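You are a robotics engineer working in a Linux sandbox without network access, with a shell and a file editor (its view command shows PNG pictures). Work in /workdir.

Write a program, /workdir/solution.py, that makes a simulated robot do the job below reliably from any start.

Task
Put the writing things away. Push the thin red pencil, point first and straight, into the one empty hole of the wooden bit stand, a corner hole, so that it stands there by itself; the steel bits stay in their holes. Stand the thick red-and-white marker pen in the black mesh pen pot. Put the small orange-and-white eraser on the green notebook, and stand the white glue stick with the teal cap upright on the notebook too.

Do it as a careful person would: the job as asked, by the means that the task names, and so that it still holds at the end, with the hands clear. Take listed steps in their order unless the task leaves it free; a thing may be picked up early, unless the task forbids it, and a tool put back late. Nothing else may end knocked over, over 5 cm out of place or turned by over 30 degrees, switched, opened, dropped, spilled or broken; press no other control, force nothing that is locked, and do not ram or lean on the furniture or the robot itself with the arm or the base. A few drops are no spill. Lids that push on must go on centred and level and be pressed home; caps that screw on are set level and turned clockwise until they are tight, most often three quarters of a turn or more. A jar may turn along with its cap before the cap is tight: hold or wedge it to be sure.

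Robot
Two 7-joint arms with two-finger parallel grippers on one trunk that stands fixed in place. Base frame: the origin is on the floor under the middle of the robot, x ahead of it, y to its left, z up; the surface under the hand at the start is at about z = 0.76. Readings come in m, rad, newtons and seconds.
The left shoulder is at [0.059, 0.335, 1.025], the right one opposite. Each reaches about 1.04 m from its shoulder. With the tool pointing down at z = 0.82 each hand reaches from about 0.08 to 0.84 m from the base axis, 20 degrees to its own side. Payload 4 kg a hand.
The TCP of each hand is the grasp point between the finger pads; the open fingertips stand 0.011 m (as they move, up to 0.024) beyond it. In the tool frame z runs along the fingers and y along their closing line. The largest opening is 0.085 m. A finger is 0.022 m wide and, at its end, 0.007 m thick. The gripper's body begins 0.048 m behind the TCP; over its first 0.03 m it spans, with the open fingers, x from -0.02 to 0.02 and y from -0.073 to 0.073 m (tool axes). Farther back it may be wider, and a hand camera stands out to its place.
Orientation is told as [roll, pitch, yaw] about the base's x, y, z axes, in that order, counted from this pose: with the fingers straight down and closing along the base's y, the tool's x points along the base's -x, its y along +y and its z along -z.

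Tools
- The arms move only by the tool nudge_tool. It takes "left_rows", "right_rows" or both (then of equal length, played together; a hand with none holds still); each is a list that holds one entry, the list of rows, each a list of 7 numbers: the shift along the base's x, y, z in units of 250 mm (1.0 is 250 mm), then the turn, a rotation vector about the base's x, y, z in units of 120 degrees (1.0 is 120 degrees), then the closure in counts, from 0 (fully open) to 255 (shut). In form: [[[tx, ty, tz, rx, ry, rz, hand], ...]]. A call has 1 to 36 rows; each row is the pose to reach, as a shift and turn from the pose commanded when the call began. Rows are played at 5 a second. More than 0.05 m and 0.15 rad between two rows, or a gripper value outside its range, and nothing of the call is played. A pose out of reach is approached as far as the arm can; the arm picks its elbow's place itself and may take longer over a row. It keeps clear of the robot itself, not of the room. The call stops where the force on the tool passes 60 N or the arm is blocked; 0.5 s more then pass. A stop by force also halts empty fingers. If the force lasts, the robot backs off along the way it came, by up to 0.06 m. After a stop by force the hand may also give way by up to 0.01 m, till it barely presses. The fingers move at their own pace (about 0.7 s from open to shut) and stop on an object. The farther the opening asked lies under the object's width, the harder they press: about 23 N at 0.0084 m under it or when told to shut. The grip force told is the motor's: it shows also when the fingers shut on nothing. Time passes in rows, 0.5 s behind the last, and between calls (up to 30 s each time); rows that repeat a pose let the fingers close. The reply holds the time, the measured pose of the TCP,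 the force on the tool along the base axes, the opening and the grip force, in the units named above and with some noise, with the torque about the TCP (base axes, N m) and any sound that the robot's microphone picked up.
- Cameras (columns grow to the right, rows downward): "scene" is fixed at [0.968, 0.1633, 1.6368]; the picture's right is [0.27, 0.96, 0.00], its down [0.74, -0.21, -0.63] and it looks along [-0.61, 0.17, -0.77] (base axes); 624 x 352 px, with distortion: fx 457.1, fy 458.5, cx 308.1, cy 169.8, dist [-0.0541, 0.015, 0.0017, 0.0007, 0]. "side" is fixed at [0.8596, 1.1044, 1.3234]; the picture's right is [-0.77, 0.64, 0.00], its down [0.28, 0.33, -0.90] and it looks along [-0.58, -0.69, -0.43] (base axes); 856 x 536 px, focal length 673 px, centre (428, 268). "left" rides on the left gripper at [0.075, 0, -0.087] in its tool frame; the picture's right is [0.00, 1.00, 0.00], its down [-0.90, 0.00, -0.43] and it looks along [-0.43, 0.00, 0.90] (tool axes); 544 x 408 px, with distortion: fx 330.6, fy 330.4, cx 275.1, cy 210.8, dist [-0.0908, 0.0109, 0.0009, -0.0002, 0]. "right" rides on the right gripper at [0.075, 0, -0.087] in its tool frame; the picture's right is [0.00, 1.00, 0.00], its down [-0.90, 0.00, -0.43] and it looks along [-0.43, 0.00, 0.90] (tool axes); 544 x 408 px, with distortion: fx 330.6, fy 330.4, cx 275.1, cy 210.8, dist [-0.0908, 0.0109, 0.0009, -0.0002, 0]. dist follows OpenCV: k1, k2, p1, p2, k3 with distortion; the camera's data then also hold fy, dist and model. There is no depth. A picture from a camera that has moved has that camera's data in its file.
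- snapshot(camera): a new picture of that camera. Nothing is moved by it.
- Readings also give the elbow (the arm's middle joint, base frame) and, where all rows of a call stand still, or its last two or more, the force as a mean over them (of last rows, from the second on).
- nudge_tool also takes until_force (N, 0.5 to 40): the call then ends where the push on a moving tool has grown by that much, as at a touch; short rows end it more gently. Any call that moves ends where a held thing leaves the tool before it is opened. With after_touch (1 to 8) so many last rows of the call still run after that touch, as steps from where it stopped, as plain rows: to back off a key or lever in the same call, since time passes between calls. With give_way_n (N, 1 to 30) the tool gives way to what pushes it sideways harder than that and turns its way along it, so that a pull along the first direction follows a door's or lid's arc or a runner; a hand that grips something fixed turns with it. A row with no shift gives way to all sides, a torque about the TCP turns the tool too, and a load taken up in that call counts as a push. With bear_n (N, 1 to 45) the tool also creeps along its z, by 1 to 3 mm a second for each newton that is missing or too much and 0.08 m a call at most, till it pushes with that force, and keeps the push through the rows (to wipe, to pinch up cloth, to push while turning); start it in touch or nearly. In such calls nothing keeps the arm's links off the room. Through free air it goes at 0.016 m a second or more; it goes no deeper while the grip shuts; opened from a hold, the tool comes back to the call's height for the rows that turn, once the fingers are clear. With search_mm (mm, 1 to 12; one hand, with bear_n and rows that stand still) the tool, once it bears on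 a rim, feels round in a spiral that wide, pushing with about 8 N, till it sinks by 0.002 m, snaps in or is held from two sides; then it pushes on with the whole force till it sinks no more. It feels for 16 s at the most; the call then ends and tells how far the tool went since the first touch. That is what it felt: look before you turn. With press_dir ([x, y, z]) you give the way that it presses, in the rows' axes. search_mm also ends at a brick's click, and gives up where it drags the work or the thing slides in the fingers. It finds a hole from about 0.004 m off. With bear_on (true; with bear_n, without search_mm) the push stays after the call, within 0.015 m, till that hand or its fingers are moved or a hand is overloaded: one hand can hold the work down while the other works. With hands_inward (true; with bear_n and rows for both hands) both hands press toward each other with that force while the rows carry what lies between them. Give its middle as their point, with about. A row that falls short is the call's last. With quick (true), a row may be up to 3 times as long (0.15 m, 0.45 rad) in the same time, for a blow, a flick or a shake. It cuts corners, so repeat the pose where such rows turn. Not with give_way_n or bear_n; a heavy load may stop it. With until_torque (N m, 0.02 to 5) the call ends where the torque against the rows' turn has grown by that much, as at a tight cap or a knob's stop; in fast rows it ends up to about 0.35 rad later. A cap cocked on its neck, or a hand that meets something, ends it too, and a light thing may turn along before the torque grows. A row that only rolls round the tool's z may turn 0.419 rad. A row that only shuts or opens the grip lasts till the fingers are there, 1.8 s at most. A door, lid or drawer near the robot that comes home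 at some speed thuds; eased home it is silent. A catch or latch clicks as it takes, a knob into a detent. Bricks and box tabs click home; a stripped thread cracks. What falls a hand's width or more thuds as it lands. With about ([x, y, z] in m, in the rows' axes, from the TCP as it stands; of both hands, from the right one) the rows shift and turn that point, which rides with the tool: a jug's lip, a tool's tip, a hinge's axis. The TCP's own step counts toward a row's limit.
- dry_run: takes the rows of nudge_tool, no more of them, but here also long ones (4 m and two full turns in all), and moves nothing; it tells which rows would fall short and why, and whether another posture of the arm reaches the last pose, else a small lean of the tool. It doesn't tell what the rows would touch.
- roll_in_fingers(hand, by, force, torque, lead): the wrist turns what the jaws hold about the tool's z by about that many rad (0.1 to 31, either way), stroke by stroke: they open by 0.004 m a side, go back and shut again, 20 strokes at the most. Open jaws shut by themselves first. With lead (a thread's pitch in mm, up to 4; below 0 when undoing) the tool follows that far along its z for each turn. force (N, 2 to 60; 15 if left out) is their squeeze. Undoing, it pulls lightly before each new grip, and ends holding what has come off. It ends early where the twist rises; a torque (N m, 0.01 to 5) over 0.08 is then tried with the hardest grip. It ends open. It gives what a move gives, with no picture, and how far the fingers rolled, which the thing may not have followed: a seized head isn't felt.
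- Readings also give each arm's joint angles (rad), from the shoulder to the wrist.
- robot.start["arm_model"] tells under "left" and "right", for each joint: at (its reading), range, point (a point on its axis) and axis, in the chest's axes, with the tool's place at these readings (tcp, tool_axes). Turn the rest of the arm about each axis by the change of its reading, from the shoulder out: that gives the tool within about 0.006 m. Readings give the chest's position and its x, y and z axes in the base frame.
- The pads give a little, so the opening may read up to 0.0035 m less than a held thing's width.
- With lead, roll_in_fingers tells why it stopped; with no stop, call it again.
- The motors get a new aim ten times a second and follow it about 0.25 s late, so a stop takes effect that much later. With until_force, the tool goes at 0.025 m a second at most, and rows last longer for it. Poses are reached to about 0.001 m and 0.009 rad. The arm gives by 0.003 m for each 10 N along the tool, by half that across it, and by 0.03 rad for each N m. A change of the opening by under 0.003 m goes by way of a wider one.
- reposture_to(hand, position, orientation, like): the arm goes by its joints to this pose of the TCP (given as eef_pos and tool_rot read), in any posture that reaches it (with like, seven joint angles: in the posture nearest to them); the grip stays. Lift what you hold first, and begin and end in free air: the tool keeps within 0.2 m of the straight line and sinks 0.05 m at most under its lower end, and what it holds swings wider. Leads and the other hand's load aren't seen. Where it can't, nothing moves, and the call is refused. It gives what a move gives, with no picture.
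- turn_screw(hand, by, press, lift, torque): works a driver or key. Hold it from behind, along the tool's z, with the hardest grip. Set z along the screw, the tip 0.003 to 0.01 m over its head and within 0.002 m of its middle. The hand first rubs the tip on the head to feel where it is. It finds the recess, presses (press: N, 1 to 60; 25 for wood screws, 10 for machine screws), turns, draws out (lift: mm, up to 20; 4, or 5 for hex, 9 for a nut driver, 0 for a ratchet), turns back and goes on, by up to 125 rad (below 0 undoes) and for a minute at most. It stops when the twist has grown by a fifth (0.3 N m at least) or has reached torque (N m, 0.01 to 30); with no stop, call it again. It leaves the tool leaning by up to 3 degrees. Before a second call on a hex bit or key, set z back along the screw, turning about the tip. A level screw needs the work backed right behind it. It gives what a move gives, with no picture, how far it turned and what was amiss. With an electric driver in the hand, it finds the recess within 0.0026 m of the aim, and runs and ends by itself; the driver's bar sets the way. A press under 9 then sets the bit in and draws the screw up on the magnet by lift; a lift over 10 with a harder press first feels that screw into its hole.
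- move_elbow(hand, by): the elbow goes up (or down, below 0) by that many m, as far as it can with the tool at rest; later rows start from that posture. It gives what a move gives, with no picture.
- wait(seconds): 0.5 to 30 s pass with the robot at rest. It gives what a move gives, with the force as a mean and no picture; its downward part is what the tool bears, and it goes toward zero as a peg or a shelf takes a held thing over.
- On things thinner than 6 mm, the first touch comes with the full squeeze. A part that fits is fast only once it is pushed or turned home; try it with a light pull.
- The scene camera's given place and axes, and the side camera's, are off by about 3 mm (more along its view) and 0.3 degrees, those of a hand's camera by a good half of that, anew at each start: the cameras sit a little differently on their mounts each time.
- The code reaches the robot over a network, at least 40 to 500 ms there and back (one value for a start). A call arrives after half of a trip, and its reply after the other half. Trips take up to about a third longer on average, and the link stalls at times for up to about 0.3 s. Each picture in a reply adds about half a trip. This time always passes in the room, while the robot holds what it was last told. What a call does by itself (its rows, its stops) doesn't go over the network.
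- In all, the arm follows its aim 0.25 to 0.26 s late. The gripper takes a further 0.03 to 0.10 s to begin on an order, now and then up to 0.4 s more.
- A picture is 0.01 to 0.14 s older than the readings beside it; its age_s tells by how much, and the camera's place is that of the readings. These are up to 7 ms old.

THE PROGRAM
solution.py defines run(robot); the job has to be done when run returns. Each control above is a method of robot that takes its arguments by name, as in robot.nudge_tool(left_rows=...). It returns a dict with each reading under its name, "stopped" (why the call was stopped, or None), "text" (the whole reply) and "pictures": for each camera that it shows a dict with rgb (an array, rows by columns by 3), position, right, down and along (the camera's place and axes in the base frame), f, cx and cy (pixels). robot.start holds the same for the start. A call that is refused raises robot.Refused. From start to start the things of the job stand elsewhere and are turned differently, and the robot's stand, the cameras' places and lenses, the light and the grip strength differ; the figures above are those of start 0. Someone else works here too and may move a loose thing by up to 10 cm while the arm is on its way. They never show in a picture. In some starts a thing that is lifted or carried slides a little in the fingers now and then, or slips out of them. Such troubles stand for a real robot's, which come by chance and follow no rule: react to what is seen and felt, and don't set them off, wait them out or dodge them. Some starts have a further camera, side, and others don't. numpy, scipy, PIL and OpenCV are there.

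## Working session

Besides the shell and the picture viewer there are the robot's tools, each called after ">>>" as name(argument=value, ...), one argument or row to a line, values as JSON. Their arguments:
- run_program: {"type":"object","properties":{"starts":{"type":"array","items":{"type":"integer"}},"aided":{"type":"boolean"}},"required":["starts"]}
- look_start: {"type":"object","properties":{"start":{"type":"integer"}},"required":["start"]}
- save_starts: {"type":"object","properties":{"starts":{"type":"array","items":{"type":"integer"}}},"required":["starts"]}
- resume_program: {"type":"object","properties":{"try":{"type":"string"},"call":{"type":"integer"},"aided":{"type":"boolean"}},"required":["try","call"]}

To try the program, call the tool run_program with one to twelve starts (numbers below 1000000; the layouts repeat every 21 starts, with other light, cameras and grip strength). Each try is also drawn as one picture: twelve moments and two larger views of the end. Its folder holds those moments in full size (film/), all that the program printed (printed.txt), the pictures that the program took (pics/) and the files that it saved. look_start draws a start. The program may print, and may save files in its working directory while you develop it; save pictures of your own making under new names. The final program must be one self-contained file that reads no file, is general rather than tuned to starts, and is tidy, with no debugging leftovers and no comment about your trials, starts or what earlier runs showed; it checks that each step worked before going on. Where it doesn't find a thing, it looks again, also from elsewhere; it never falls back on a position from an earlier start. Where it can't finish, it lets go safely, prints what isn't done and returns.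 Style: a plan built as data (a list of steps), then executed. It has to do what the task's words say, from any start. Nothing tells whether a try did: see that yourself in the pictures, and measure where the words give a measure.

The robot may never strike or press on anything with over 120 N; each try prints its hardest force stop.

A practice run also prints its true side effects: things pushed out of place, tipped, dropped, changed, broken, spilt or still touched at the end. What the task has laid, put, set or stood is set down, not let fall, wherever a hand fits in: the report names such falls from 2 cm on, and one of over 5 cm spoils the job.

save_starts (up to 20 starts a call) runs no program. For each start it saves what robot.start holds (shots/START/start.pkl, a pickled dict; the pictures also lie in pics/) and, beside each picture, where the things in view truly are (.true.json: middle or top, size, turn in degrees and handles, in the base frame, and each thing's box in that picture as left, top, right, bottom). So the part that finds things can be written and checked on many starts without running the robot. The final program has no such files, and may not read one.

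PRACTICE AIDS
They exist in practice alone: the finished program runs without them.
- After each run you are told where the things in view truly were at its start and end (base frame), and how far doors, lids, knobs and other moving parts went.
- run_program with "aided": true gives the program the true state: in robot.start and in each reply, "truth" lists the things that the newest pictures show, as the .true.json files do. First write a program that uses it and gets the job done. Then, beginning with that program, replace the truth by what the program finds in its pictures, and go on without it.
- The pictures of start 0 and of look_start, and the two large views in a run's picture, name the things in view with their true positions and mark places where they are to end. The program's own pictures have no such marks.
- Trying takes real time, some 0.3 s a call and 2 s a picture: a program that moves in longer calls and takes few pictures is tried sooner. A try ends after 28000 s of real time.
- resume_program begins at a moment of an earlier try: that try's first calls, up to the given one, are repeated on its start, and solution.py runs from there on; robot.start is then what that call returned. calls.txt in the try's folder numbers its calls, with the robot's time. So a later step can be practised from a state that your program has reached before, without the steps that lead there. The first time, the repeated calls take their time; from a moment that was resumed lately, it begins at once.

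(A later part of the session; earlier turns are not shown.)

>>> run_program(
  starts=[235,236,237,238,239,240,241,242,243,244,245,246],
  aided=true,
)

```text
start 235: the program ran to its end; ended at 167 s after 111 calls; force stops 0; side effects: none; picture: runs/059_start235/film.png
truly, at the start (base frame, m): pencil middle [0.509, 0.057, 0.764], turned -135.0 degrees; stand hole for the size eight star bit top [0.626, 0.05, 0.77], turned -135.0 degrees; marker pen middle [0.651, 0.198, 0.769], turned -135.0 degrees; pen pot middle [0.414, -0.187, 0.809], turned 49.0 degrees; eraser middle [0.843, 0.456, 0.766], turned -116.0 degrees; notebook middle [0.919, -0.022, 0.766], turned -51.0 degrees; glue stick middle [0.365, -0.133, 0.808], turned -35.0 degrees; right slotted screw middle [0.564, -0.261, 0.777], turned -129.0 degrees; left slotted screw middle [0.579, -0.243, 0.777], turned -129.0 degrees; right cross screw middle [0.594, -0.224, 0.777], turned -129.0 degrees; screw test block middle [0.587, -0.233, 0.77], turned -129.0 degrees; small cross bit middle [0.558, -0.018, 0.783], turned -45.0 degrees; narrow flat bit middle [0.576, -0.036, 0.783], turned -45.0 degrees; four millimetre hex bit middle [0.593, -0.019, 0.783], turned -45.0 degrees; size twenty star bit middle [0.575, -0.001, 0.783], turned -45.0 degrees; magnetic bit handle middle [0.678, -0.162, 0.771], turned -44.0 degrees
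truly, at the end (base frame, m): pencil middle [0.624, 0.05, 0.856], turned -16.0 degrees; stand hole for the size eight star bit top [0.627, 0.049, 0.77], turned -136.0 degrees; marker pen middle [0.412, -0.185, 0.831], turned -115.0 degrees; pen pot middle [0.415, -0.187, 0.809], turned 49.0 degrees; eraser middle [0.861, -0.034, 0.779], turned 159.0 degrees; notebook middle [0.919, -0.022, 0.766], turned -51.0 degrees; glue stick middle [0.921, 0.015, 0.821], turned -9.0 degrees; right lamp switch middle [0.571, -0.947, 1.124], turned to 9.0 degrees (shut -9.0, open 9.0); ring light switch middle [0.61, -0.907, 1.124], turned to 9.0 degrees (shut -9.0, open 9.0); left lamp switch middle [0.65, -0.868, 1.124], turned to 9.0 degrees (shut -9.0, open 9.0)
truly, parts that move: right lamp switch turns from -9 (shut) to 9 (open) degrees: 9 at the start, 9 to 9 on the way, 9 at the end; ring light switch turns from -9 (shut) to 9 (open) degrees: 9 at the start, 9 to 9 on the way, 9 at the end; left lamp switch turns from -9 (shut) to 9 (open) degrees: 9 at the start, 9 to 9 on the way, 9 at the end

start 236: the program ran to its end; ended at 341 s after 221 calls; force stops 0; side effects: none; picture: runs/059_start236/film.png
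truly, at the start (base frame, m): pencil middle [0.37, 0.4, 0.764], turned -90.0 degrees; stand hole for the size eight star bit top [0.457, 0.478, 0.77], turned -90.0 degrees; marker pen middle [0.37, 0.6, 0.769], turned -90.0 degrees; pen pot middle [0.458, 0.158, 0.809], turned 9.0 degrees; eraser middle [0.438, 0.936, 0.766], turned -68.0 degrees; notebook middle [0.543, 0.717, 0.766], turned -9.0 degrees; glue stick middle [0.3, 0.142, 0.808], turned 18.0 degrees; right slotted screw middle [0.634, 0.214, 0.777], turned -84.0 degrees; left slotted screw middle [0.631, 0.238, 0.777], turned -84.0 degrees; size ten star bit middle [0.457, 0.454, 0.783], turned 0.0 degrees; size fifteen star bit middle [0.457, 0.43, 0.783], turned 0.0 degrees; size twenty star bit middle [0.457, 0.406, 0.783], turned 0.0 degrees; small cross bit middle [0.457, 0.382, 0.783], turned 0.0 degrees; right cross screw middle [0.629, 0.262, 0.777], turned -84.0 degrees; screw test block middle [0.63, 0.25, 0.77], turned -84.0 degrees; two and a half millimetre hex bit middle [0.483, 0.454, 0.783], turned 0.0 degrees
truly, at the end (base frame, m): pencil middle [0.461, 0.483, 0.856], turned -121.0 degrees; stand hole for the size eight star bit top [0.458, 0.479, 0.77], turned -91.0 degrees; marker pen middle [0.458, 0.162, 0.831], turned -64.0 degrees; pen pot middle [0.458, 0.158, 0.809], turned 9.0 degrees; eraser middle [0.52, 0.768, 0.779], turned -113.0 degrees; notebook middle [0.543, 0.717, 0.766], turned -9.0 degrees; glue stick middle [0.507, 0.669, 0.821], turned -57.0 degrees
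  the left arm finds no way there
  the left arm finds no way there
  the left arm finds no way there
  the left arm finds no way there
  the left arm finds no way there
  the left arm finds no way there
  the left arm finds no way there
  the left arm finds no way there

start 237: the program ran to its end; ended at 164 s after 105 calls; force stops 0; side effects: none; picture: runs/059_start237/film.png
truly, at the start (base frame, m): pencil middle [0.37, 0.4, 0.764], turned -90.0 degrees; stand hole for the size eight star bit top [0.457, 0.478, 0.77], turned -90.0 degrees; marker pen middle [0.37, 0.6, 0.769], turned -90.0 degrees; pen pot middle [0.483, 0.148, 0.809], turned 71.0 degrees; eraser middle [0.519, 0.877, 0.766], turned 43.0 degrees; notebook middle [0.654, 0.596, 0.766], turned -86.0 degrees; glue stick middle [0.438, 0.255, 0.808], turned 176.0 degrees; size ten star bit middle [0.457, 0.454, 0.783], turned 0.0 degrees; size fifteen star bit middle [0.457, 0.43, 0.783], turned 0.0 degrees; two millimetre hex bit middle [0.483, 0.478, 0.783], turned 0.0 degrees; two and a half millimetre hex bit middle [0.483, 0.454, 0.783], turned 0.0 degrees; size twenty star bit middle [0.457, 0.406, 0.783], turned 0.0 degrees; three millimetre hex bit middle [0.483, 0.43, 0.783], turned 0.0 degrees; four millimetre hex bit middle [0.483, 0.406, 0.783], turned 0.0 degrees; small cross bit middle [0.457, 0.382, 0.783], turned 0.0 degrees; bit stand middle [0.47, 0.43, 0.769], turned -90.0 degrees
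truly, at the end (base frame, m): pencil middle [0.464, 0.481, 0.856], turned -149.0 degrees; stand hole for the size eight star bit top [0.46, 0.478, 0.77], turned -91.0 degrees; marker pen middle [0.485, 0.147, 0.831], turned -80.0 degrees; pen pot middle [0.483, 0.148, 0.809], turned 71.0 degrees; eraser middle [0.593, 0.59, 0.779], turned -13.0 degrees; notebook middle [0.654, 0.596, 0.766], turned -86.0 degrees; glue stick middle [0.674, 0.595, 0.821], turned -121.0 degrees

start 238: the program ran to its end; ended at 176 s after 100 calls; force stops 0; side effects: none; picture: runs/059_start238/film.png
truly, at the start (base frame, m): pencil middle [0.544, 0.092, 0.764], turned -135.0 degrees; stand hole for the size eight star bit top [0.661, 0.086, 0.77], turned -135.0 degrees; marker pen middle [0.686, 0.233, 0.769], turned -135.0 degrees; pen pot middle [0.38, -0.02, 0.809], turned -106.0 degrees; eraser middle [0.928, 0.424, 0.766], turned 153.0 degrees; notebook middle [0.9, 0.192, 0.766], turned -37.0 degrees; glue stick middle [0.417, -0.112, 0.808], turned -82.0 degrees; small cross bit middle [0.593, 0.018, 0.783], turned -45.0 degrees; narrow flat bit middle [0.612, -0.001, 0.783], turned -45.0 degrees; size twenty star bit middle [0.61, 0.035, 0.783], turned -45.0 degrees; four millimetre hex bit middle [0.629, 0.016, 0.783], turned -45.0 degrees; screw test block middle [0.622, -0.198, 0.77], turned -129.0 degrees; size fifteen star bit middle [0.627, 0.052, 0.783], turned -45.0 degrees; three millimetre hex bit middle [0.646, 0.033, 0.783], turned -45.0 degrees; bit stand middle [0.636, 0.043, 0.769], turned -135.0 degrees; size ten star bit middle [0.644, 0.069, 0.783], turned -45.0 degrees
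truly, at the end (base frame, m): pencil middle [0.661, 0.081, 0.856], turned 90.0 degrees; stand hole for the size eight star bit top [0.661, 0.085, 0.77], turned -135.0 degrees; marker pen middle [0.377, -0.022, 0.831], turned -117.0 degrees; pen pot middle [0.38, -0.02, 0.809], turned -106.0 degrees; eraser middle [0.898, 0.131, 0.779], turned 129.0 degrees; notebook middle [0.9, 0.192, 0.766], turned -37.0 degrees; glue stick middle [0.917, 0.208, 0.821], turned -120.0 degrees; right lamp switch middle [0.606, -0.911, 1.124], turned to 9.0 degrees (shut -9.0, open 9.0); ring light switch middle [0.646, -0.872, 1.124], turned to 9.0 degrees (shut -9.0, open 9.0)
truly, parts that move: right lamp switch turns from -9 (shut) to 9 (open) degrees: 9 at the start, 9 to 9 on the way, 9 at the end; ring light switch turns from -9 (shut) to 9 (open) degrees: 9 at the start, 9 to 9 on the way, 9 at the end

start 239: the program ran to its end; ended at 196 s after 111 calls; force stops 0; side effects: none; picture: runs/059_start239/film.png
truly, at the start (base frame, m): pencil middle [0.544, 0.021, 0.764], turned -135.0 degrees; stand hole for the size eight star bit top [0.661, 0.015, 0.77], turned -135.0 degrees; marker pen middle [0.686, 0.163, 0.769], turned -135.0 degrees; pen pot middle [0.434, -0.247, 0.809], turned 50.0 degrees; eraser middle [0.834, 0.32, 0.766], turned -123.0 degrees; notebook middle [0.909, 0.123, 0.766], turned -32.0 degrees; glue stick middle [0.528, -0.113, 0.808], turned 35.0 degrees; small cross bit middle [0.593, -0.053, 0.783], turned -45.0 degrees; narrow flat bit middle [0.612, -0.071, 0.783], turned -45.0 degrees; size twenty star bit middle [0.61, -0.036, 0.783], turned -45.0 degrees; four millimetre hex bit middle [0.629,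 -0.054, 0.783], turned -45.0 degrees; size fifteen star bit middle [0.627, -0.019, 0.783], turned -45.0 degrees; three millimetre hex bit middle [0.646, -0.037, 0.783], turned -45.0 degrees; screw test block middle [0.622, -0.269, 0.77], turned -129.0 degrees; bit stand middle [0.636, -0.028, 0.769], turned -135.0 degrees; size ten star bit middle [0.644, -0.002, 0.783], turned -45.0 degrees
truly, at the end (base frame, m): pencil middle [0.662, 0.01, 0.856], turned 111.0 degrees; stand hole for the size eight star bit top [0.661, 0.014, 0.77], turned -135.0 degrees; marker pen middle [0.434, -0.247, 0.831], turned -102.0 degrees; pen pot middle [0.434, -0.247, 0.809], turned 50.0 degrees; eraser middle [0.882, 0.08, 0.779], turned -92.0 degrees; notebook middle [0.909, 0.123, 0.766], turned -32.0 degrees; glue stick middle [0.923, 0.143, 0.821], turned 139.0 degrees; right lamp switch middle [0.606, -0.982, 1.124], turned to 9.0 degrees (shut -9.0, open 9.0)
truly, parts that move: right lamp switch turns from -9 (shut) to 9 (open) degrees: 9 at the start, 9 to 9 on the way, 9 at the end

start 240: the program ran to its end; ended at 212 s after 139 calls; force stops 0; side effects: none; picture: runs/059_start240/film.png
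truly, at the start (base frame, m): pencil middle [0.544, 0.092, 0.764], turned -135.0 degrees; stand hole for the size eight star bit top [0.661, 0.086, 0.77], turned -135.0 degrees; marker pen middle [0.686, 0.233, 0.769], turned -135.0 degrees; pen pot middle [0.312, -0.093, 0.809], turned 24.0 degrees; eraser middle [0.792, 0.348, 0.766], turned -107.0 degrees; notebook middle [0.897, 0.198, 0.766], turned -125.0 degrees; glue stick middle [0.487, -0.127, 0.808], turned -2.0 degrees; small cross bit middle [0.593, 0.018, 0.783], turned -45.0 degrees; narrow flat bit middle [0.612, -0.001, 0.783], turned -45.0 degrees; screw test block middle [0.622, -0.198, 0.77], turned -129.0 degrees; size twenty star bit middle [0.61, 0.035, 0.783], turned -45.0 degrees; four millimetre hex bit middle [0.629, 0.016, 0.783], turned -45.0 degrees; size fifteen star bit middle [0.627, 0.052, 0.783], turned -45.0 degrees; three millimetre hex bit middle [0.646, 0.033, 0.783], turned -45.0 degrees; magnetic bit handle middle [0.713, -0.127, 0.771], turned -44.0 degrees; bit stand middle [0.636, 0.042, 0.769], turned -135.0 degrees
truly, at the end (base frame, m): pencil middle [0.662, 0.081, 0.856], turned 101.0 degrees; stand hole for the size eight star bit top [0.662, 0.084, 0.77], turned -136.0 degrees; marker pen middle [0.314, -0.093, 0.831], turned -139.0 degrees; pen pot middle [0.312, -0.093, 0.809], turned 24.0 degrees; eraser middle [0.834, 0.2, 0.779], turned -170.0 degrees; notebook middle [0.897, 0.198, 0.766], turned -125.0 degrees; glue stick middle [0.915, 0.183, 0.821], turned 83.0 degrees; right lamp switch middle [0.606, -0.911, 1.124], turned to 9.0 degrees (shut -9.0, open 9.0); ring light switch middle [0.646, -0.872, 1.124], turned to 9.0 degrees (shut -9.0,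 open 9.0)
truly, parts that move: right lamp switch turns from -9 (shut) to 9 (open) degrees: 9 at the start, 9 to 9 on the way, 9 at the end; ring light switch turns from -9 (shut) to 9 (open) degrees: 9 at the start, 9 to 9 on the way, 9 at the end
  the eraser slipped out of the fingers

start 241: the program ran to its end; ended at 159 s after 105 calls; force stops 0; side effects: none; picture: runs/059_start241/film.png
truly, at the start (base frame, m): pencil middle [0.52, -0.15, 0.764], turned -90.0 degrees; stand hole for the size eight star bit top [0.607, -0.072, 0.77], turned -90.0 degrees; marker pen middle [0.52, 0.05, 0.769], turned -90.0 degrees; pen pot middle [0.476, -0.353, 0.809], turned -156.0 degrees; eraser middle [0.654, 0.412, 0.766], turned 15.0 degrees; notebook middle [0.797, 0.076, 0.766], turned 80.0 degrees; glue stick middle [0.519, -0.44, 0.808], turned 6.0 degrees; small cross bit middle [0.607, -0.168, 0.783], turned 0.0 degrees; size twenty star bit middle [0.607, -0.144, 0.783], turned 0.0 degrees; size fifteen star bit middle [0.607, -0.12, 0.783], turned 0.0 degrees; two millimetre hex bit middle [0.633, -0.072, 0.783], turned 0.0 degrees; narrow flat bit middle [0.633, -0.168, 0.783], turned 0.0 degrees; size ten star bit middle [0.607, -0.096, 0.783], turned 0.0 degrees
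truly, at the end (base frame, m): pencil middle [0.611, -0.075, 0.856], turned 148.0 degrees; stand hole for the size eight star bit top [0.608, -0.072, 0.77], turned -90.0 degrees; marker pen middle [0.477, -0.352, 0.831], turned -72.0 degrees; pen pot middle [0.476, -0.353, 0.809], turned -156.0 degrees; eraser middle [0.748, 0.089, 0.779], turned -42.0 degrees; notebook middle [0.797, 0.076, 0.766], turned 80.0 degrees; glue stick middle [0.819, 0.07, 0.821], turned -80.0 degrees

start 242: the program ran to its end; ended at 168 s after 104 calls; force stops 0; side effects: none; picture: runs/059_start242/film.png
truly, at the start (base frame, m): pencil middle [0.42, 0.4, 0.764], turned -90.0 degrees; stand hole for the size eight star bit top [0.507, 0.478, 0.77], turned -90.0 degrees; marker pen middle [0.42, 0.6, 0.769], turned -90.0 degrees; pen pot middle [0.497, 0.101, 0.809], turned 36.0 degrees; eraser middle [0.429, 0.833, 0.766], turned -17.0 degrees; notebook middle [0.703, 0.67, 0.766], turned -87.0 degrees; glue stick middle [0.469, 0.259, 0.808], turned 85.0 degrees; size ten star bit middle [0.507, 0.454, 0.783], turned 0.0 degrees; size fifteen star bit middle [0.507, 0.43, 0.783], turned 0.0 degrees; size twenty star bit middle [0.507, 0.406, 0.783], turned 0.0 degrees; two and a half millimetre hex bit middle [0.533, 0.454, 0.783], turned 0.0 degrees; two millimetre hex bit middle [0.533, 0.478, 0.783], turned 0.0 degrees; small cross bit middle [0.507, 0.382, 0.783], turned 0.0 degrees; three millimetre hex bit middle [0.533, 0.43, 0.783], turned 0.0 degrees; four millimetre hex bit middle [0.533, 0.406, 0.783], turned 0.0 degrees; bit stand middle [0.52, 0.43, 0.769], turned -90.0 degrees
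truly, at the end (base frame, m): pencil middle [0.512, 0.48, 0.856], turned -157.0 degrees; stand hole for the size eight star bit top [0.509, 0.478, 0.77], turned -91.0 degrees; marker pen middle [0.495, 0.103, 0.831], turned -56.0 degrees; pen pot middle [0.497, 0.101, 0.809], turned 36.0 degrees; eraser middle [0.652, 0.661, 0.779], turned -88.0 degrees; notebook middle [0.703, 0.67, 0.766], turned -87.0 degrees; glue stick middle [0.729, 0.666, 0.821], turned 75.0 degrees

start 243: the program ran to its end; ended at 179 s after 104 calls; force stops 0; side effects: none; picture: runs/059_start243/film.png
truly, at the start (base frame, m): pencil middle [0.32, 0.45, 0.764], turned -90.0 degrees; stand hole for the size eight star bit top [0.407, 0.528, 0.77], turned -90.0 degrees; marker pen middle [0.32, 0.65, 0.769], turned -90.0 degrees; pen pot middle [0.33, 0.221, 0.809], turned 152.0 degrees; eraser middle [0.355, 0.925, 0.766], turned -94.0 degrees; notebook middle [0.676, 0.694, 0.766], turned 113.0 degrees; glue stick middle [0.441, 0.154, 0.808], turned 52.0 degrees; size twenty star bit middle [0.407, 0.456, 0.783], turned 0.0 degrees; four millimetre hex bit middle [0.433, 0.456, 0.783], turned 0.0 degrees; three millimetre hex bit middle [0.433, 0.48, 0.783], turned 0.0 degrees; size ten star bit middle [0.407, 0.504, 0.783], turned 0.0 degrees; two and a half millimetre hex bit middle [0.433, 0.504, 0.783], turned 0.0 degrees; bit stand middle [0.42, 0.48, 0.769], turned -90.0 degrees; right slotted screw middle [0.584, 0.264, 0.777], turned -84.0 degrees; two millimetre hex bit middle [0.433, 0.528, 0.783], turned 0.0 degrees; left slotted screw middle [0.581, 0.288, 0.777], turned -84.0 degrees
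truly, at the end (base frame, m): pencil middle [0.403, 0.53, 0.856], turned -28.0 degrees; stand hole for the size eight star bit top [0.406, 0.528, 0.77], turned -89.0 degrees; marker pen middle [0.331, 0.214, 0.831], turned -110.0 degrees; pen pot middle [0.33, 0.221, 0.809], turned 152.0 degrees; eraser middle [0.636, 0.678, 0.779], turned -155.0 degrees; notebook middle [0.676, 0.694, 0.766], turned 113.0 degrees; glue stick middle [0.687, 0.731, 0.821], turned -17.0 degrees

start 244: the program ran to its end; ended at 242 s after 166 calls; force stops 0; side effects: none; picture: runs/059_start244/film.png
truly, at the start (base frame, m): pencil middle [0.509, -0.014, 0.764], turned -135.0 degrees; stand hole for the size eight star bit top [0.626, -0.02, 0.77], turned -135.0 degrees; marker pen middle [0.651, 0.127, 0.769], turned -135.0 degrees; pen pot middle [0.325, -0.189, 0.809], turned 68.0 degrees; eraser middle [0.894, 0.221, 0.766], turned 120.0 degrees; notebook middle [0.838, 0.056, 0.766], turned 132.0 degrees; glue stick middle [0.552, -0.163, 0.808], turned 170.0 degrees; small cross bit middle [0.558, -0.088, 0.783], turned -45.0 degrees; narrow flat bit middle [0.576, -0.107, 0.783], turned -45.0 degrees; size twenty star bit middle [0.575, -0.071, 0.783], turned -45.0 degrees; four millimetre hex bit middle [0.593, -0.09, 0.783], turned -45.0 degrees; size fifteen star bit middle [0.592, -0.054, 0.783], turned -45.0 degrees; three millimetre hex bit middle [0.61, -0.073, 0.783], turned -45.0 degrees; bit stand middle [0.601, -0.064, 0.769], turned -135.0 degrees; size ten star bit middle [0.609, -0.037, 0.783], turned -45.0 degrees; screw test block middle [0.587, -0.304, 0.77], turned -129.0 degrees
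truly, at the end (base frame, m): pencil middle [0.627, -0.025, 0.856], turned 107.0 degrees; stand hole for the size eight star bit top [0.626, -0.021, 0.77], turned -135.0 degrees; marker pen middle [0.327, -0.187, 0.831], turned -115.0 degrees; pen pot middle [0.325, -0.189, 0.809], turned 68.0 degrees; eraser middle [0.821, 0.001, 0.779], turned 118.0 degrees; notebook middle [0.838, 0.056, 0.766], turned 132.0 degrees; glue stick middle [0.814, 0.079, 0.821], turned -118.0 degrees
truly, parts that move: right lamp switch turns from -9 (shut) to 9 (open) degrees: 9 at the start, 9 to 9 on the way, 9 at the end; ring light switch turns from -9 (shut) to 9 (open) degrees: 9 at the start, 9 to 9 on the way, 9 at the end
  the pencil slipped out of the fingers
  the pencil slipped out of the fingers
  the pencil slipped out of the fingers
  the pencil slipped out of the fingers

start 245: the program ran to its end; ended at 158 s after 102 calls; force stops 0; side effects: none; picture: runs/059_start245/film.png
truly, at the start (base frame, m): pencil middle [0.509, 0.057, 0.764], turned -135.0 degrees; stand hole for the size eight star bit top [0.626, 0.05, 0.77], turned -135.0 degrees; marker pen middle [0.651, 0.198, 0.769], turned -135.0 degrees; pen pot middle [0.335, -0.171, 0.809], turned -73.0 degrees; eraser middle [0.727, 0.27, 0.766], turned 126.0 degrees; notebook middle [0.868, -0.03, 0.766], turned 54.0 degrees; glue stick middle [0.495, 0.089, 0.808], turned 123.0 degrees; screw test block middle [0.587, -0.233, 0.77], turned -129.0 degrees; small cross bit middle [0.558, -0.018, 0.783], turned -45.0 degrees; narrow flat bit middle [0.576, -0.036, 0.783], turned -45.0 degrees; four millimetre hex bit middle [0.593, -0.019, 0.783], turned -45.0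 degrees; size twenty star bit middle [0.575, -0.001, 0.783], turned -45.0 degrees; size ten star bit middle [0.609, 0.033, 0.783], turned -45.0 degrees; size fifteen star bit middle [0.592, 0.016, 0.783], turned -45.0 degrees; three millimetre hex bit middle [0.61, -0.002, 0.783], turned -45.0 degrees; two millimetre hex bit middle [0.644, 0.032, 0.783], turned -45.0 degrees
truly, at the end (base frame, m): pencil middle [0.622, 0.052, 0.856], turned -27.0 degrees; stand hole for the size eight star bit top [0.625, 0.051, 0.77], turned -135.0 degrees; marker pen middle [0.337, -0.165, 0.831], turned -115.0 degrees; pen pot middle [0.335, -0.171, 0.809], turned -73.0 degrees; eraser middle [0.831, 0.004, 0.779], turned 141.0 degrees; notebook middle [0.868, -0.03, 0.766], turned 54.0 degrees; glue stick middle [0.89, -0.041, 0.821], turned -168.0 degrees; right lamp switch middle [0.571, -0.947, 1.124], turned to 9.0 degrees (shut -9.0, open 9.0); ring light switch middle [0.61, -0.907, 1.124], turned to 9.0 degrees (shut -9.0, open 9.0); left lamp switch middle [0.65, -0.868, 1.124], turned to 9.0 degrees (shut -9.0, open 9.0)
truly, parts that move: right lamp switch turns from -9 (shut) to 9 (open) degrees: 9 at the start, 9 to 9 on the way, 9 at the end; ring light switch turns from -9 (shut) to 9 (open) degrees: 9 at the start, 9 to 9 on the way, 9 at the end; left lamp switch turns from -9 (shut) to 9 (open) degrees: 9 at the start, 9 to 9 on the way, 9 at the end

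start 246: the program ran to its end; ended at 220 s after 130 calls; force stops 0; side effects: none; picture: runs/059_start246/film.png
truly, at the start (base frame, m): pencil middle [0.544, -0.05, 0.764], turned -135.0 degrees; stand hole for the size eight star bit top [0.661, -0.056, 0.77], turned -135.0 degrees; marker pen middle [0.686, 0.092, 0.769], turned -135.0 degrees; pen pot middle [0.537, -0.262, 0.809], turned -13.0 degrees; eraser middle [0.776, 0.228, 0.766], turned -57.0 degrees; notebook middle [0.875, 0.006, 0.766], turned 49.0 degrees; glue stick middle [0.531, -0.012, 0.808], turned -165.0 degrees; small cross bit middle [0.593, -0.124, 0.783], turned -45.0 degrees; narrow flat bit middle [0.612, -0.142, 0.783], turned -45.0 degrees; size twenty star bit middle [0.61, -0.107, 0.783], turned -45.0 degrees; four millimetre hex bit middle [0.629, -0.125, 0.783], turned -45.0 degrees; size fifteen star bit middle [0.627, -0.09, 0.783], turned -45.0 degrees; three millimetre hex bit middle [0.646, -0.108, 0.783], turned -45.0 degrees; size ten star bit middle [0.644, -0.073, 0.783], turned -45.0 degrees; bit stand middle [0.636, -0.099, 0.769], turned -135.0 degrees; two and a half millimetre hex bit middle [0.663, -0.091, 0.783], turned -45.0 degrees
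truly, at the end (base frame, m): pencil middle [0.657, -0.055, 0.856], turned -18.0 degrees; stand hole for the size eight star bit top [0.66, -0.055, 0.77], turned -135.0 degrees; marker pen middle [0.548, -0.263, 0.829], turned -5.0 degrees; pen pot middle [0.537, -0.264, 0.809], turned -14.0 degrees; eraser middle [0.844, 0.041, 0.779], turned 4.0 degrees; notebook middle [0.875, 0.006, 0.766], turned 49.0 degrees; glue stick middle [0.897, -0.013, 0.821], turned 43.0 degrees
  the marker slipped out of the fingers over the pot
  the glue slipped out of the fingers
```

```bash
cd /workdir && cp -r src dev/src_059 && grep -n ">>>" runs/059_start236/log.txt | cut -d: -f1 | tr '\n' ' '; echo; n=$(grep -n -m1 ">>>" runs/059_start236/log.txt | cut -d: -f1); sed -n "$((n-26)),$((n+14))p" runs/059_start236/log.txt | sed 's/ f\[[^]]*\]//; s/ cpu.*//' | cut -c1-230
```

```text
174 187 220 233 267 280 314 327 
    best_grip left [0.30 0.14 0.83 -0.52 0.00] w0.025 cost 3.7
    best_route to [0.29 0.15 1.01 -0.52 0.00] cost 4.3
#84 t147.2 nudge l n18 p[0.2893 0.1503 1.0125] y-30 t-0 w0.051 q[-2.2 1.9 -0.0 1.2 -0.0]
#85 snap left
    see glue 0.87 [0.299 0.144] up err [-1 2 0]
    best_grip left [0.30 0.14 0.83 -1.05 0.00] w0.025 cost 3.7
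    best_route to [0.30 0.14 0.89 -1.05 0.00] cost 1.0
#87 t150.9 nudge l n7 p[0.2998 0.1436 0.8950] y-60 t0 w0.051 q[-2.3 2.2 -0.3 0.8 0.8]
#88 snap left
    see glue 0.93 [0.300 0.141] up err [0 -1 0]
    best_grip left [0.30 0.14 0.83 -1.05 0.00] w0.025 cost 3.7
#89 t155.4 nudge l n14 uf p[0.3003 0.1421 0.8337] y-60 t-0 w0.0508 q[-2.5 2.2 -0.5 0.6 1.0]
#90 t156.8 nudge l n1 p[0.3002 0.1420 0.8341] y-60 t-0 w0.0246 q[-2.4 2.2 -0.5 0.6 1.0]
#91 t158.4 nudge l n4 p[0.2997 0.1419 0.8740] y-60 t-0 w0.0246 q[-2.4 2.2 -0.4 0.7 0.9]
    best_route to [0.51 0.69 1.05 -1.71 -0.01] cost 7.4
#92 dry 'left hand would fall short: row 21, 22, 23, 24, 25, 26, 27, 28, 29, 30, 31, 32, 33, 34, 35, 36 (row 21: joint 1 at its end (1 is at the shoulder); short by 0.016 m and 0.035 rad; another posture of the arm reaches the las
#93 t161.9 nudge l n10 p[0.3436 0.1081 1.1560] y-60 t-0 w0.0246 q[-2.3 1.4 -0.1 1.7 0.6]
#94 reposture_to REFUSED it found no way there; nothing moved
    best_route to [0.51 0.69 1.05 -1.71 -0.01] cost 9.1
#94 dry 'left hand would fall short: row 25, 26, 27, 28, 29, 30, 31, 32, 33, 34, 35, 36 (row 25: joint 1 at its end (1 is at the shoulder); short by 0.02 m and 0.035 rad; another posture of the arm reaches the last pose)'
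    best_route to [0.51 0.69 1.05 0.65 -0.01] cost 9.3
#95 dry 'left hand would fall short: row 24, 25, 26, 27, 28, 29, 30, 31, 32, 33, 34, 35, 36 (row 24: joint 1 at its end (1 is at the shoulder); short by 0.016 m and 0.035 rad; another posture of the arm reaches the last pose)'
    best_route to [0.51 0.69 1.05 -0.92 -0.01] cost 9.2
#96 dry 'left hand would fall short: row 24, 25, 26, 27, 28, 29, 30, 31, 32, 33, 34, 35, 36 (row 24: joint 1 at its end (1 is at the shoulder); short by 0.023 m and 0.017 rad; another posture of the arm reaches the last pose)'
    best_route to [0.51 0.69 1.05 -0.13 -0.01] cost 9.2
#97 dry 'left hand would fall short: row 23, 24, 25, 26, 27, 28, 29, 30, 31, 32, 33, 34, 35, 36 (row 23: joint 1 at its end (1 is at the shoulder); short by 0.009 m and 0.017 rad; another posture of the arm reaches the last pose)'
>>>   the left arm finds no way there
    best_route to [0.51 0.69 1.05 1.44 -0.01] cost 10.8
#98 dry 'left hand would fall short: row 20, 21, 22, 23, 24, 25, 26, 27, 28, 29, 30, 31, 32, 33, 34, 35, 36 (row 20: joint 1 at its end (1 is at the shoulder); short by 0.007 m and 0.035 rad; another posture of the arm reaches the
#99 t167.3 nudge l n4 p[0.3440 0.1076 1.1545] y-60 t-0 w0.0246 q[-2.3 1.4 -0.1 1.7 0.6]
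#100 reposture_to REFUSED it found no way there; nothing moved
    best_route to [0.51 0.69 1.05 1.44 -0.01] cost 10.7
#100 dry 'left hand would fall short: row 20, 21, 22, 23, 24, 25, 26, 27, 28, 29, 30, 31, 32, 33, 34, 35, 36 (row 20: joint 1 at its end (1 is at the shoulder); short by 0.007 m and 0.052 rad; another posture of the arm reaches th
    best_route to [0.51 0.69 1.05 2.22 -0.01] cost 12.8
#101 dry 'left hand would fall short: row 24, 25, 26, 27, 28, 29, 30, 31, 32, 33, 34, 35, 36 (row 24: joint 1 at its end (1 is at the shoulder); short by 0.015 m and 0.105 rad; another posture of the arm reaches the last pose)'
    best_route to [0.51 0.69 1.05 -2.49 -0.01] cost 12.2
#102 dry 'left hand would fall short: row 22, 23, 24, 25, 26, 27, 28, 29, 30, 31, 32, 33, 34, 35, 36 (row 22: joint 1, 7 at its end (1 is at the shoulder); short by 0.011 m and 0.035 rad; another posture of the arm reaches the las
    best_route to [0.51 0.69 1.05 3.01 -0.01] cost 14.4
#103 dry 'left hand would fall short: row 20, 21, 22, 23, 24, 25, 26, 27, 28, 29, 30, 31, 32, 33, 34, 35, 36 (row 20: joint 1 at its end (1 is at the shoulder); short by 0.005 m and 0.07 rad; another posture of the arm reaches the
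>>>   the left arm finds no way there
    best_route to [0.30 0.14 0.87 -1.05 -0.01] cost 5.8
```

```bash
cd /workdir && ls && ls dev && wc -l src/*.py && cat src/40_arm.py
```

```text
dev
log.txt
pics
runs
shots
solution.py
src
start0
view
70_put_X.py
build.sh
cand_050.py
carry.py
colstat.py
cornerstat.py
creep.py
crop.py
ed.py
edgestat.py
erhsv.py
evalh.py
evalp.py
evalv.py
evalw.py
evalx.py
exp.py
expA.py
expB.py
expC.py
expbase.py
explib.py
explib2.py
falseshow.py
falsestat.pkl
falsestat.py
feas.py
gauge.py
good_043.py
good_050.py
holechk.py
holestat.py
hook.py
hook_pencil.py
hook_resume.py
io_.py
kin0.py
last.sh
lg.sh
lib.py
lv.py
mc.py
mkexp.sh
mkexp2.sh
modelvar.pkl
modelvar.py
mont.py
moves.py
offline.py
pm.py
potstat.pkl
potstat.py
potvar.pkl
potvar.py
printstat.py
probe_base.py
prop.py
ptruth.py
reglue.py
rel.py
renb.py
res.sh
slide.py
slips.py
src_045
src_048
src_051
src_058
src_059
src_v1
sum.py
summ.py
t1.py
var_eraser.py
var_marker.py
varshow.py
   68 src/00_head.py
  170 src/10_things.py
  175 src/20_vision.py
   38 src/25_pot.py
  131 src/26_stand.py
  109 src/28_hand.py
  138 src/30_model.py
  175 src/40_arm.py
  242 src/50_desk.py
  269 src/60_take.py
  299 src/70_put.py
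  125 src/80_plan.py
 1939 total


# ---------------------------------------------------------------- moving

ROW_TIME = 0.2
ROW_UNITS = np.repeat([0.25, np.radians(120)], 3)
TOOL_AT_REST = np.diag([-1.0, 1.0, -1.0])   # the tool's axes at roll, pitch and yaw 0
SHUT = 0.0
TOUCH = 3.0                                 # newtons


def spread_along(corners, shares):
    """Poses at these shares of the time that a route takes."""
    times = np.append(0, np.cumsum(duration(np.diff(corners, axis=0)) + 1e-6))
    return np.column_stack([np.interp(shares * times[-1], times, values) for values in corners.T])


class Arm:
    """One arm with its hand and camera."""

    def __init__(self, robot, hand):
        self.robot, self.hand, self.reading = robot, hand, robot.start
        chest = np.array(robot.start["chest position"])
        base = np.array(robot.start["arm_model"][hand]["point"][0])
        self.shoulder = chest + [base[0], base[1], 0.0] @ np.array(robot.start["chest axes"])
        self.opening = MAX_OPENING
        self.load = None

    def read(self, name):
        return np.array(self.reading[f"{self.hand}_{name}"], float)

    @property
    def position(self):
        return self.read("eef_pos")

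    @property
    def axes(self):
        return Rotation.from_euler("xyz", self.read("tool_rot")).as_matrix() @ TOOL_AT_REST

    @property
    def pose(self):
        axes = self.axes
        return pose_of(self.position, np.arctan2(axes[0, 1], -axes[1, 1]), np.arctan2(axes[2, 0], -axes[2, 2]))

    @property
    def roll(self):
        return JOINT_SIGNS[self.hand][6] * self.read("joint angles")[6]

    def in_room(self, local):
        return self.position + np.asarray(local) @ self.axes.T

    def in_tool(self, point):
        return (point - self.position) @ self.axes

    def is_at(self, pose, distance, angle):
        miss = nearest_turn(pose, self.pose) - self.pose
        return np.linalg.norm(miss[:3]) < distance and np.linalg.norm(miss[3:]) < angle

    def balls(self):
        if self.load is None:
            return hand_balls(self.opening)
        return np.vstack([hand_balls(self.load.width), self.load.balls()])

    def view(self, picture=None):
        """What the hand's camera sees past the fingers and their load."""
        picture = picture or self.robot.snapshot(camera=self.hand)["pictures"][self.hand]
        covered = finger_corners(float(self.read("width"))) + ([self.load.corners()] if self.load else [])
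        return View(picture, [self.in_room(corners) for corners in covered])

    def changes(self, poses):
        """The shifts and turns that lead through these poses; the turns may grow past half a circle."""
        turns = Rotation.from_matrix(axes_of(poses) @ self.axes.T).as_rotvec()
        for before, turn in zip(turns, turns[1:]):
            if np.linalg.norm(turn - before) > np.pi:
                turn -= 2 * np.pi * unit(turn)
        return np.hstack([poses[:, :3] - self.position, turns])

    def rows(self, changes):
        closure = min(round((MAX_OPENING - self.opening) * 3000), 255)
        return {f"{self.hand}_rows": [[[*row, closure] for row in (changes / ROW_UNITS).tolist()]]}

    def call(self, control, **arguments):
        """Makes a move, checks that the load is still there and tells whether the move was stopped."""
        try:
            self.reading = control(**arguments)
        except self.robot.Refused as refusal:
            raise Stalled(f"a move was refused: {refusal}") from None
        if self.load and self.read("width") < 0.55 * self.load.width:
            name, self.load = self.load.name, None
            raise Slipped(f"the {name} slipped out of the fingers")
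        return bool(self.reading["stopped"])

    def nudge(self, changes, **options):
        return self.call(self.robot.nudge_tool, **self.rows(changes), **options)

    def corners(self, poses):
        corners = np.array([self.pose, *poses])
        corners[:, 3] = np.unwrap(corners[:, 3])
        return corners

    def follow(self, *poses):
        """Goes through these poses in straight lines, starting and ending gently."""
        corners = self.corners(poses)
        count = int(np.ceil(duration(np.diff(corners, axis=0)).sum() / ROW_TIME - 1.4))
        pace = np.array([0.5] + [1.0] * max(count, 0) + [0.65, 0.3, 0.08])
        way = spread_along(corners, np.cumsum(pace) / pace.sum())
        turned = np.linalg.norm(np.diff(way[:, 3:], axis=0), axis=1).sum()
        for part in np.array_split(way, max(len(way) // 36, int(turned / 2.8)) + 1):
            if self.nudge(self.changes(part)):
                raise Stalled(f"the {self.hand} arm was stopped on its way")
        if not self.is_at(corners[-1], 0.008, 0.05):
            raise Stalled(f"the {self.hand} arm fell short of its goal")

    def lower(self, pose, step):
        """Goes down to a pose in small steps, first lining up with it, and tells whether it met something."""
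        drop = self.position[2] - pose[2]
        count = int(np.clip(np.ceil(drop / step), 1, 35))
        way = np.array([moved(pose, up=drop * share) for share in np.linspace(1, 0, count + 1)])
        return self.nudge(self.changes(way), until_force=TOUCH)

    def edge(self, shift, turn=(0.0, 0.0, 0.0), about=None):
        """Makes a small shift, and a small turn (a rotation vector) about a point."""
        options = {} if about is None else {"about": (about - self.position).tolist()}
        self.nudge(np.outer([0.3, 0.6, 0.85, 1.0, 1.0], [*shift, *turn]), **options)

    def shift(self, *shifts):
        """Goes slowly through these small shifts from where it is."""
        corners = np.vstack([np.zeros(3), *shifts])
        way = np.vstack([*(np.linspace(a, b, 4)[1:] for a, b in zip(corners, corners[1:])), corners[-1]])
        self.nudge(np.hstack([way, np.zeros_like(way)]))

    def set_fingers(self, opening):
        self.opening = opening
        self.nudge(np.zeros((1, 6)))

    def reaches(self, *poses):
        """Asks the robot whether the arm can go through these poses from where it is."""
        way = spread_along(self.corners(poses), np.linspace(0, 1, 37)[1:])
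        try:
            return "fall short" not in self.robot.dry_run(**self.rows(self.changes(way)))["text"]
        except self.robot.Refused:
            return False

    def travel(self, goal, posts, hazard, then=()):
        """Goes round the posts to a pose from which the poses `then` can be reached.
        Tells whether there was such a way."""
        start, balls, roll = self.pose, self.balls(), self.roll
        route, cost = best_route(start, wound(self.shoulder, goal, start, roll),
                                 lambda routes: route_cost(self.shoulder, roll, routes, balls, posts, hazard))
        way = spread_along(route, np.linspace(0, 1, 61)[1:])
        if cost > RULED_OUT or not self.reaches(*way, *then):
            return False
        self.follow(*way)
        return True

    @property
    def twisted(self):
        """Whether the elbow has strayed far from the posture for which the routes are planned."""
        return abs(self.read("joint angles")[2]) > 1.0

    def raise_elbow(self):
        """Goes by the joints into the planned posture, ending at the present pose in free air."""
        with suppress(self.robot.Refused):
            self.reading = self.robot.reposture_to(
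                hand=self.hand, position=self.position.tolist(), orientation=self.read("tool_rot").tolist(),
                like=(JOINT_SIGNS[self.hand] * posture(self.shoulder, self.pose)[0]).tolist())

    def unwind(self):
        """Rises to where the upper arm can stand upright, and raises the elbow there."""
        ahead = unit((self.position - self.shoulder) * [1, 1, 0])
        easy = pose_of(self.shoulder + 0.36 * ahead + 0.13 * UP, self.pose[3], 0.0)
        with suppress(Stalled):
            self.follow(moved(self.pose, up=0.6 * max(easy[2] - self.position[2], 0.0)), easy)
        if self.position[2] > easy[2] - 0.08:
            self.raise_elbow()
```

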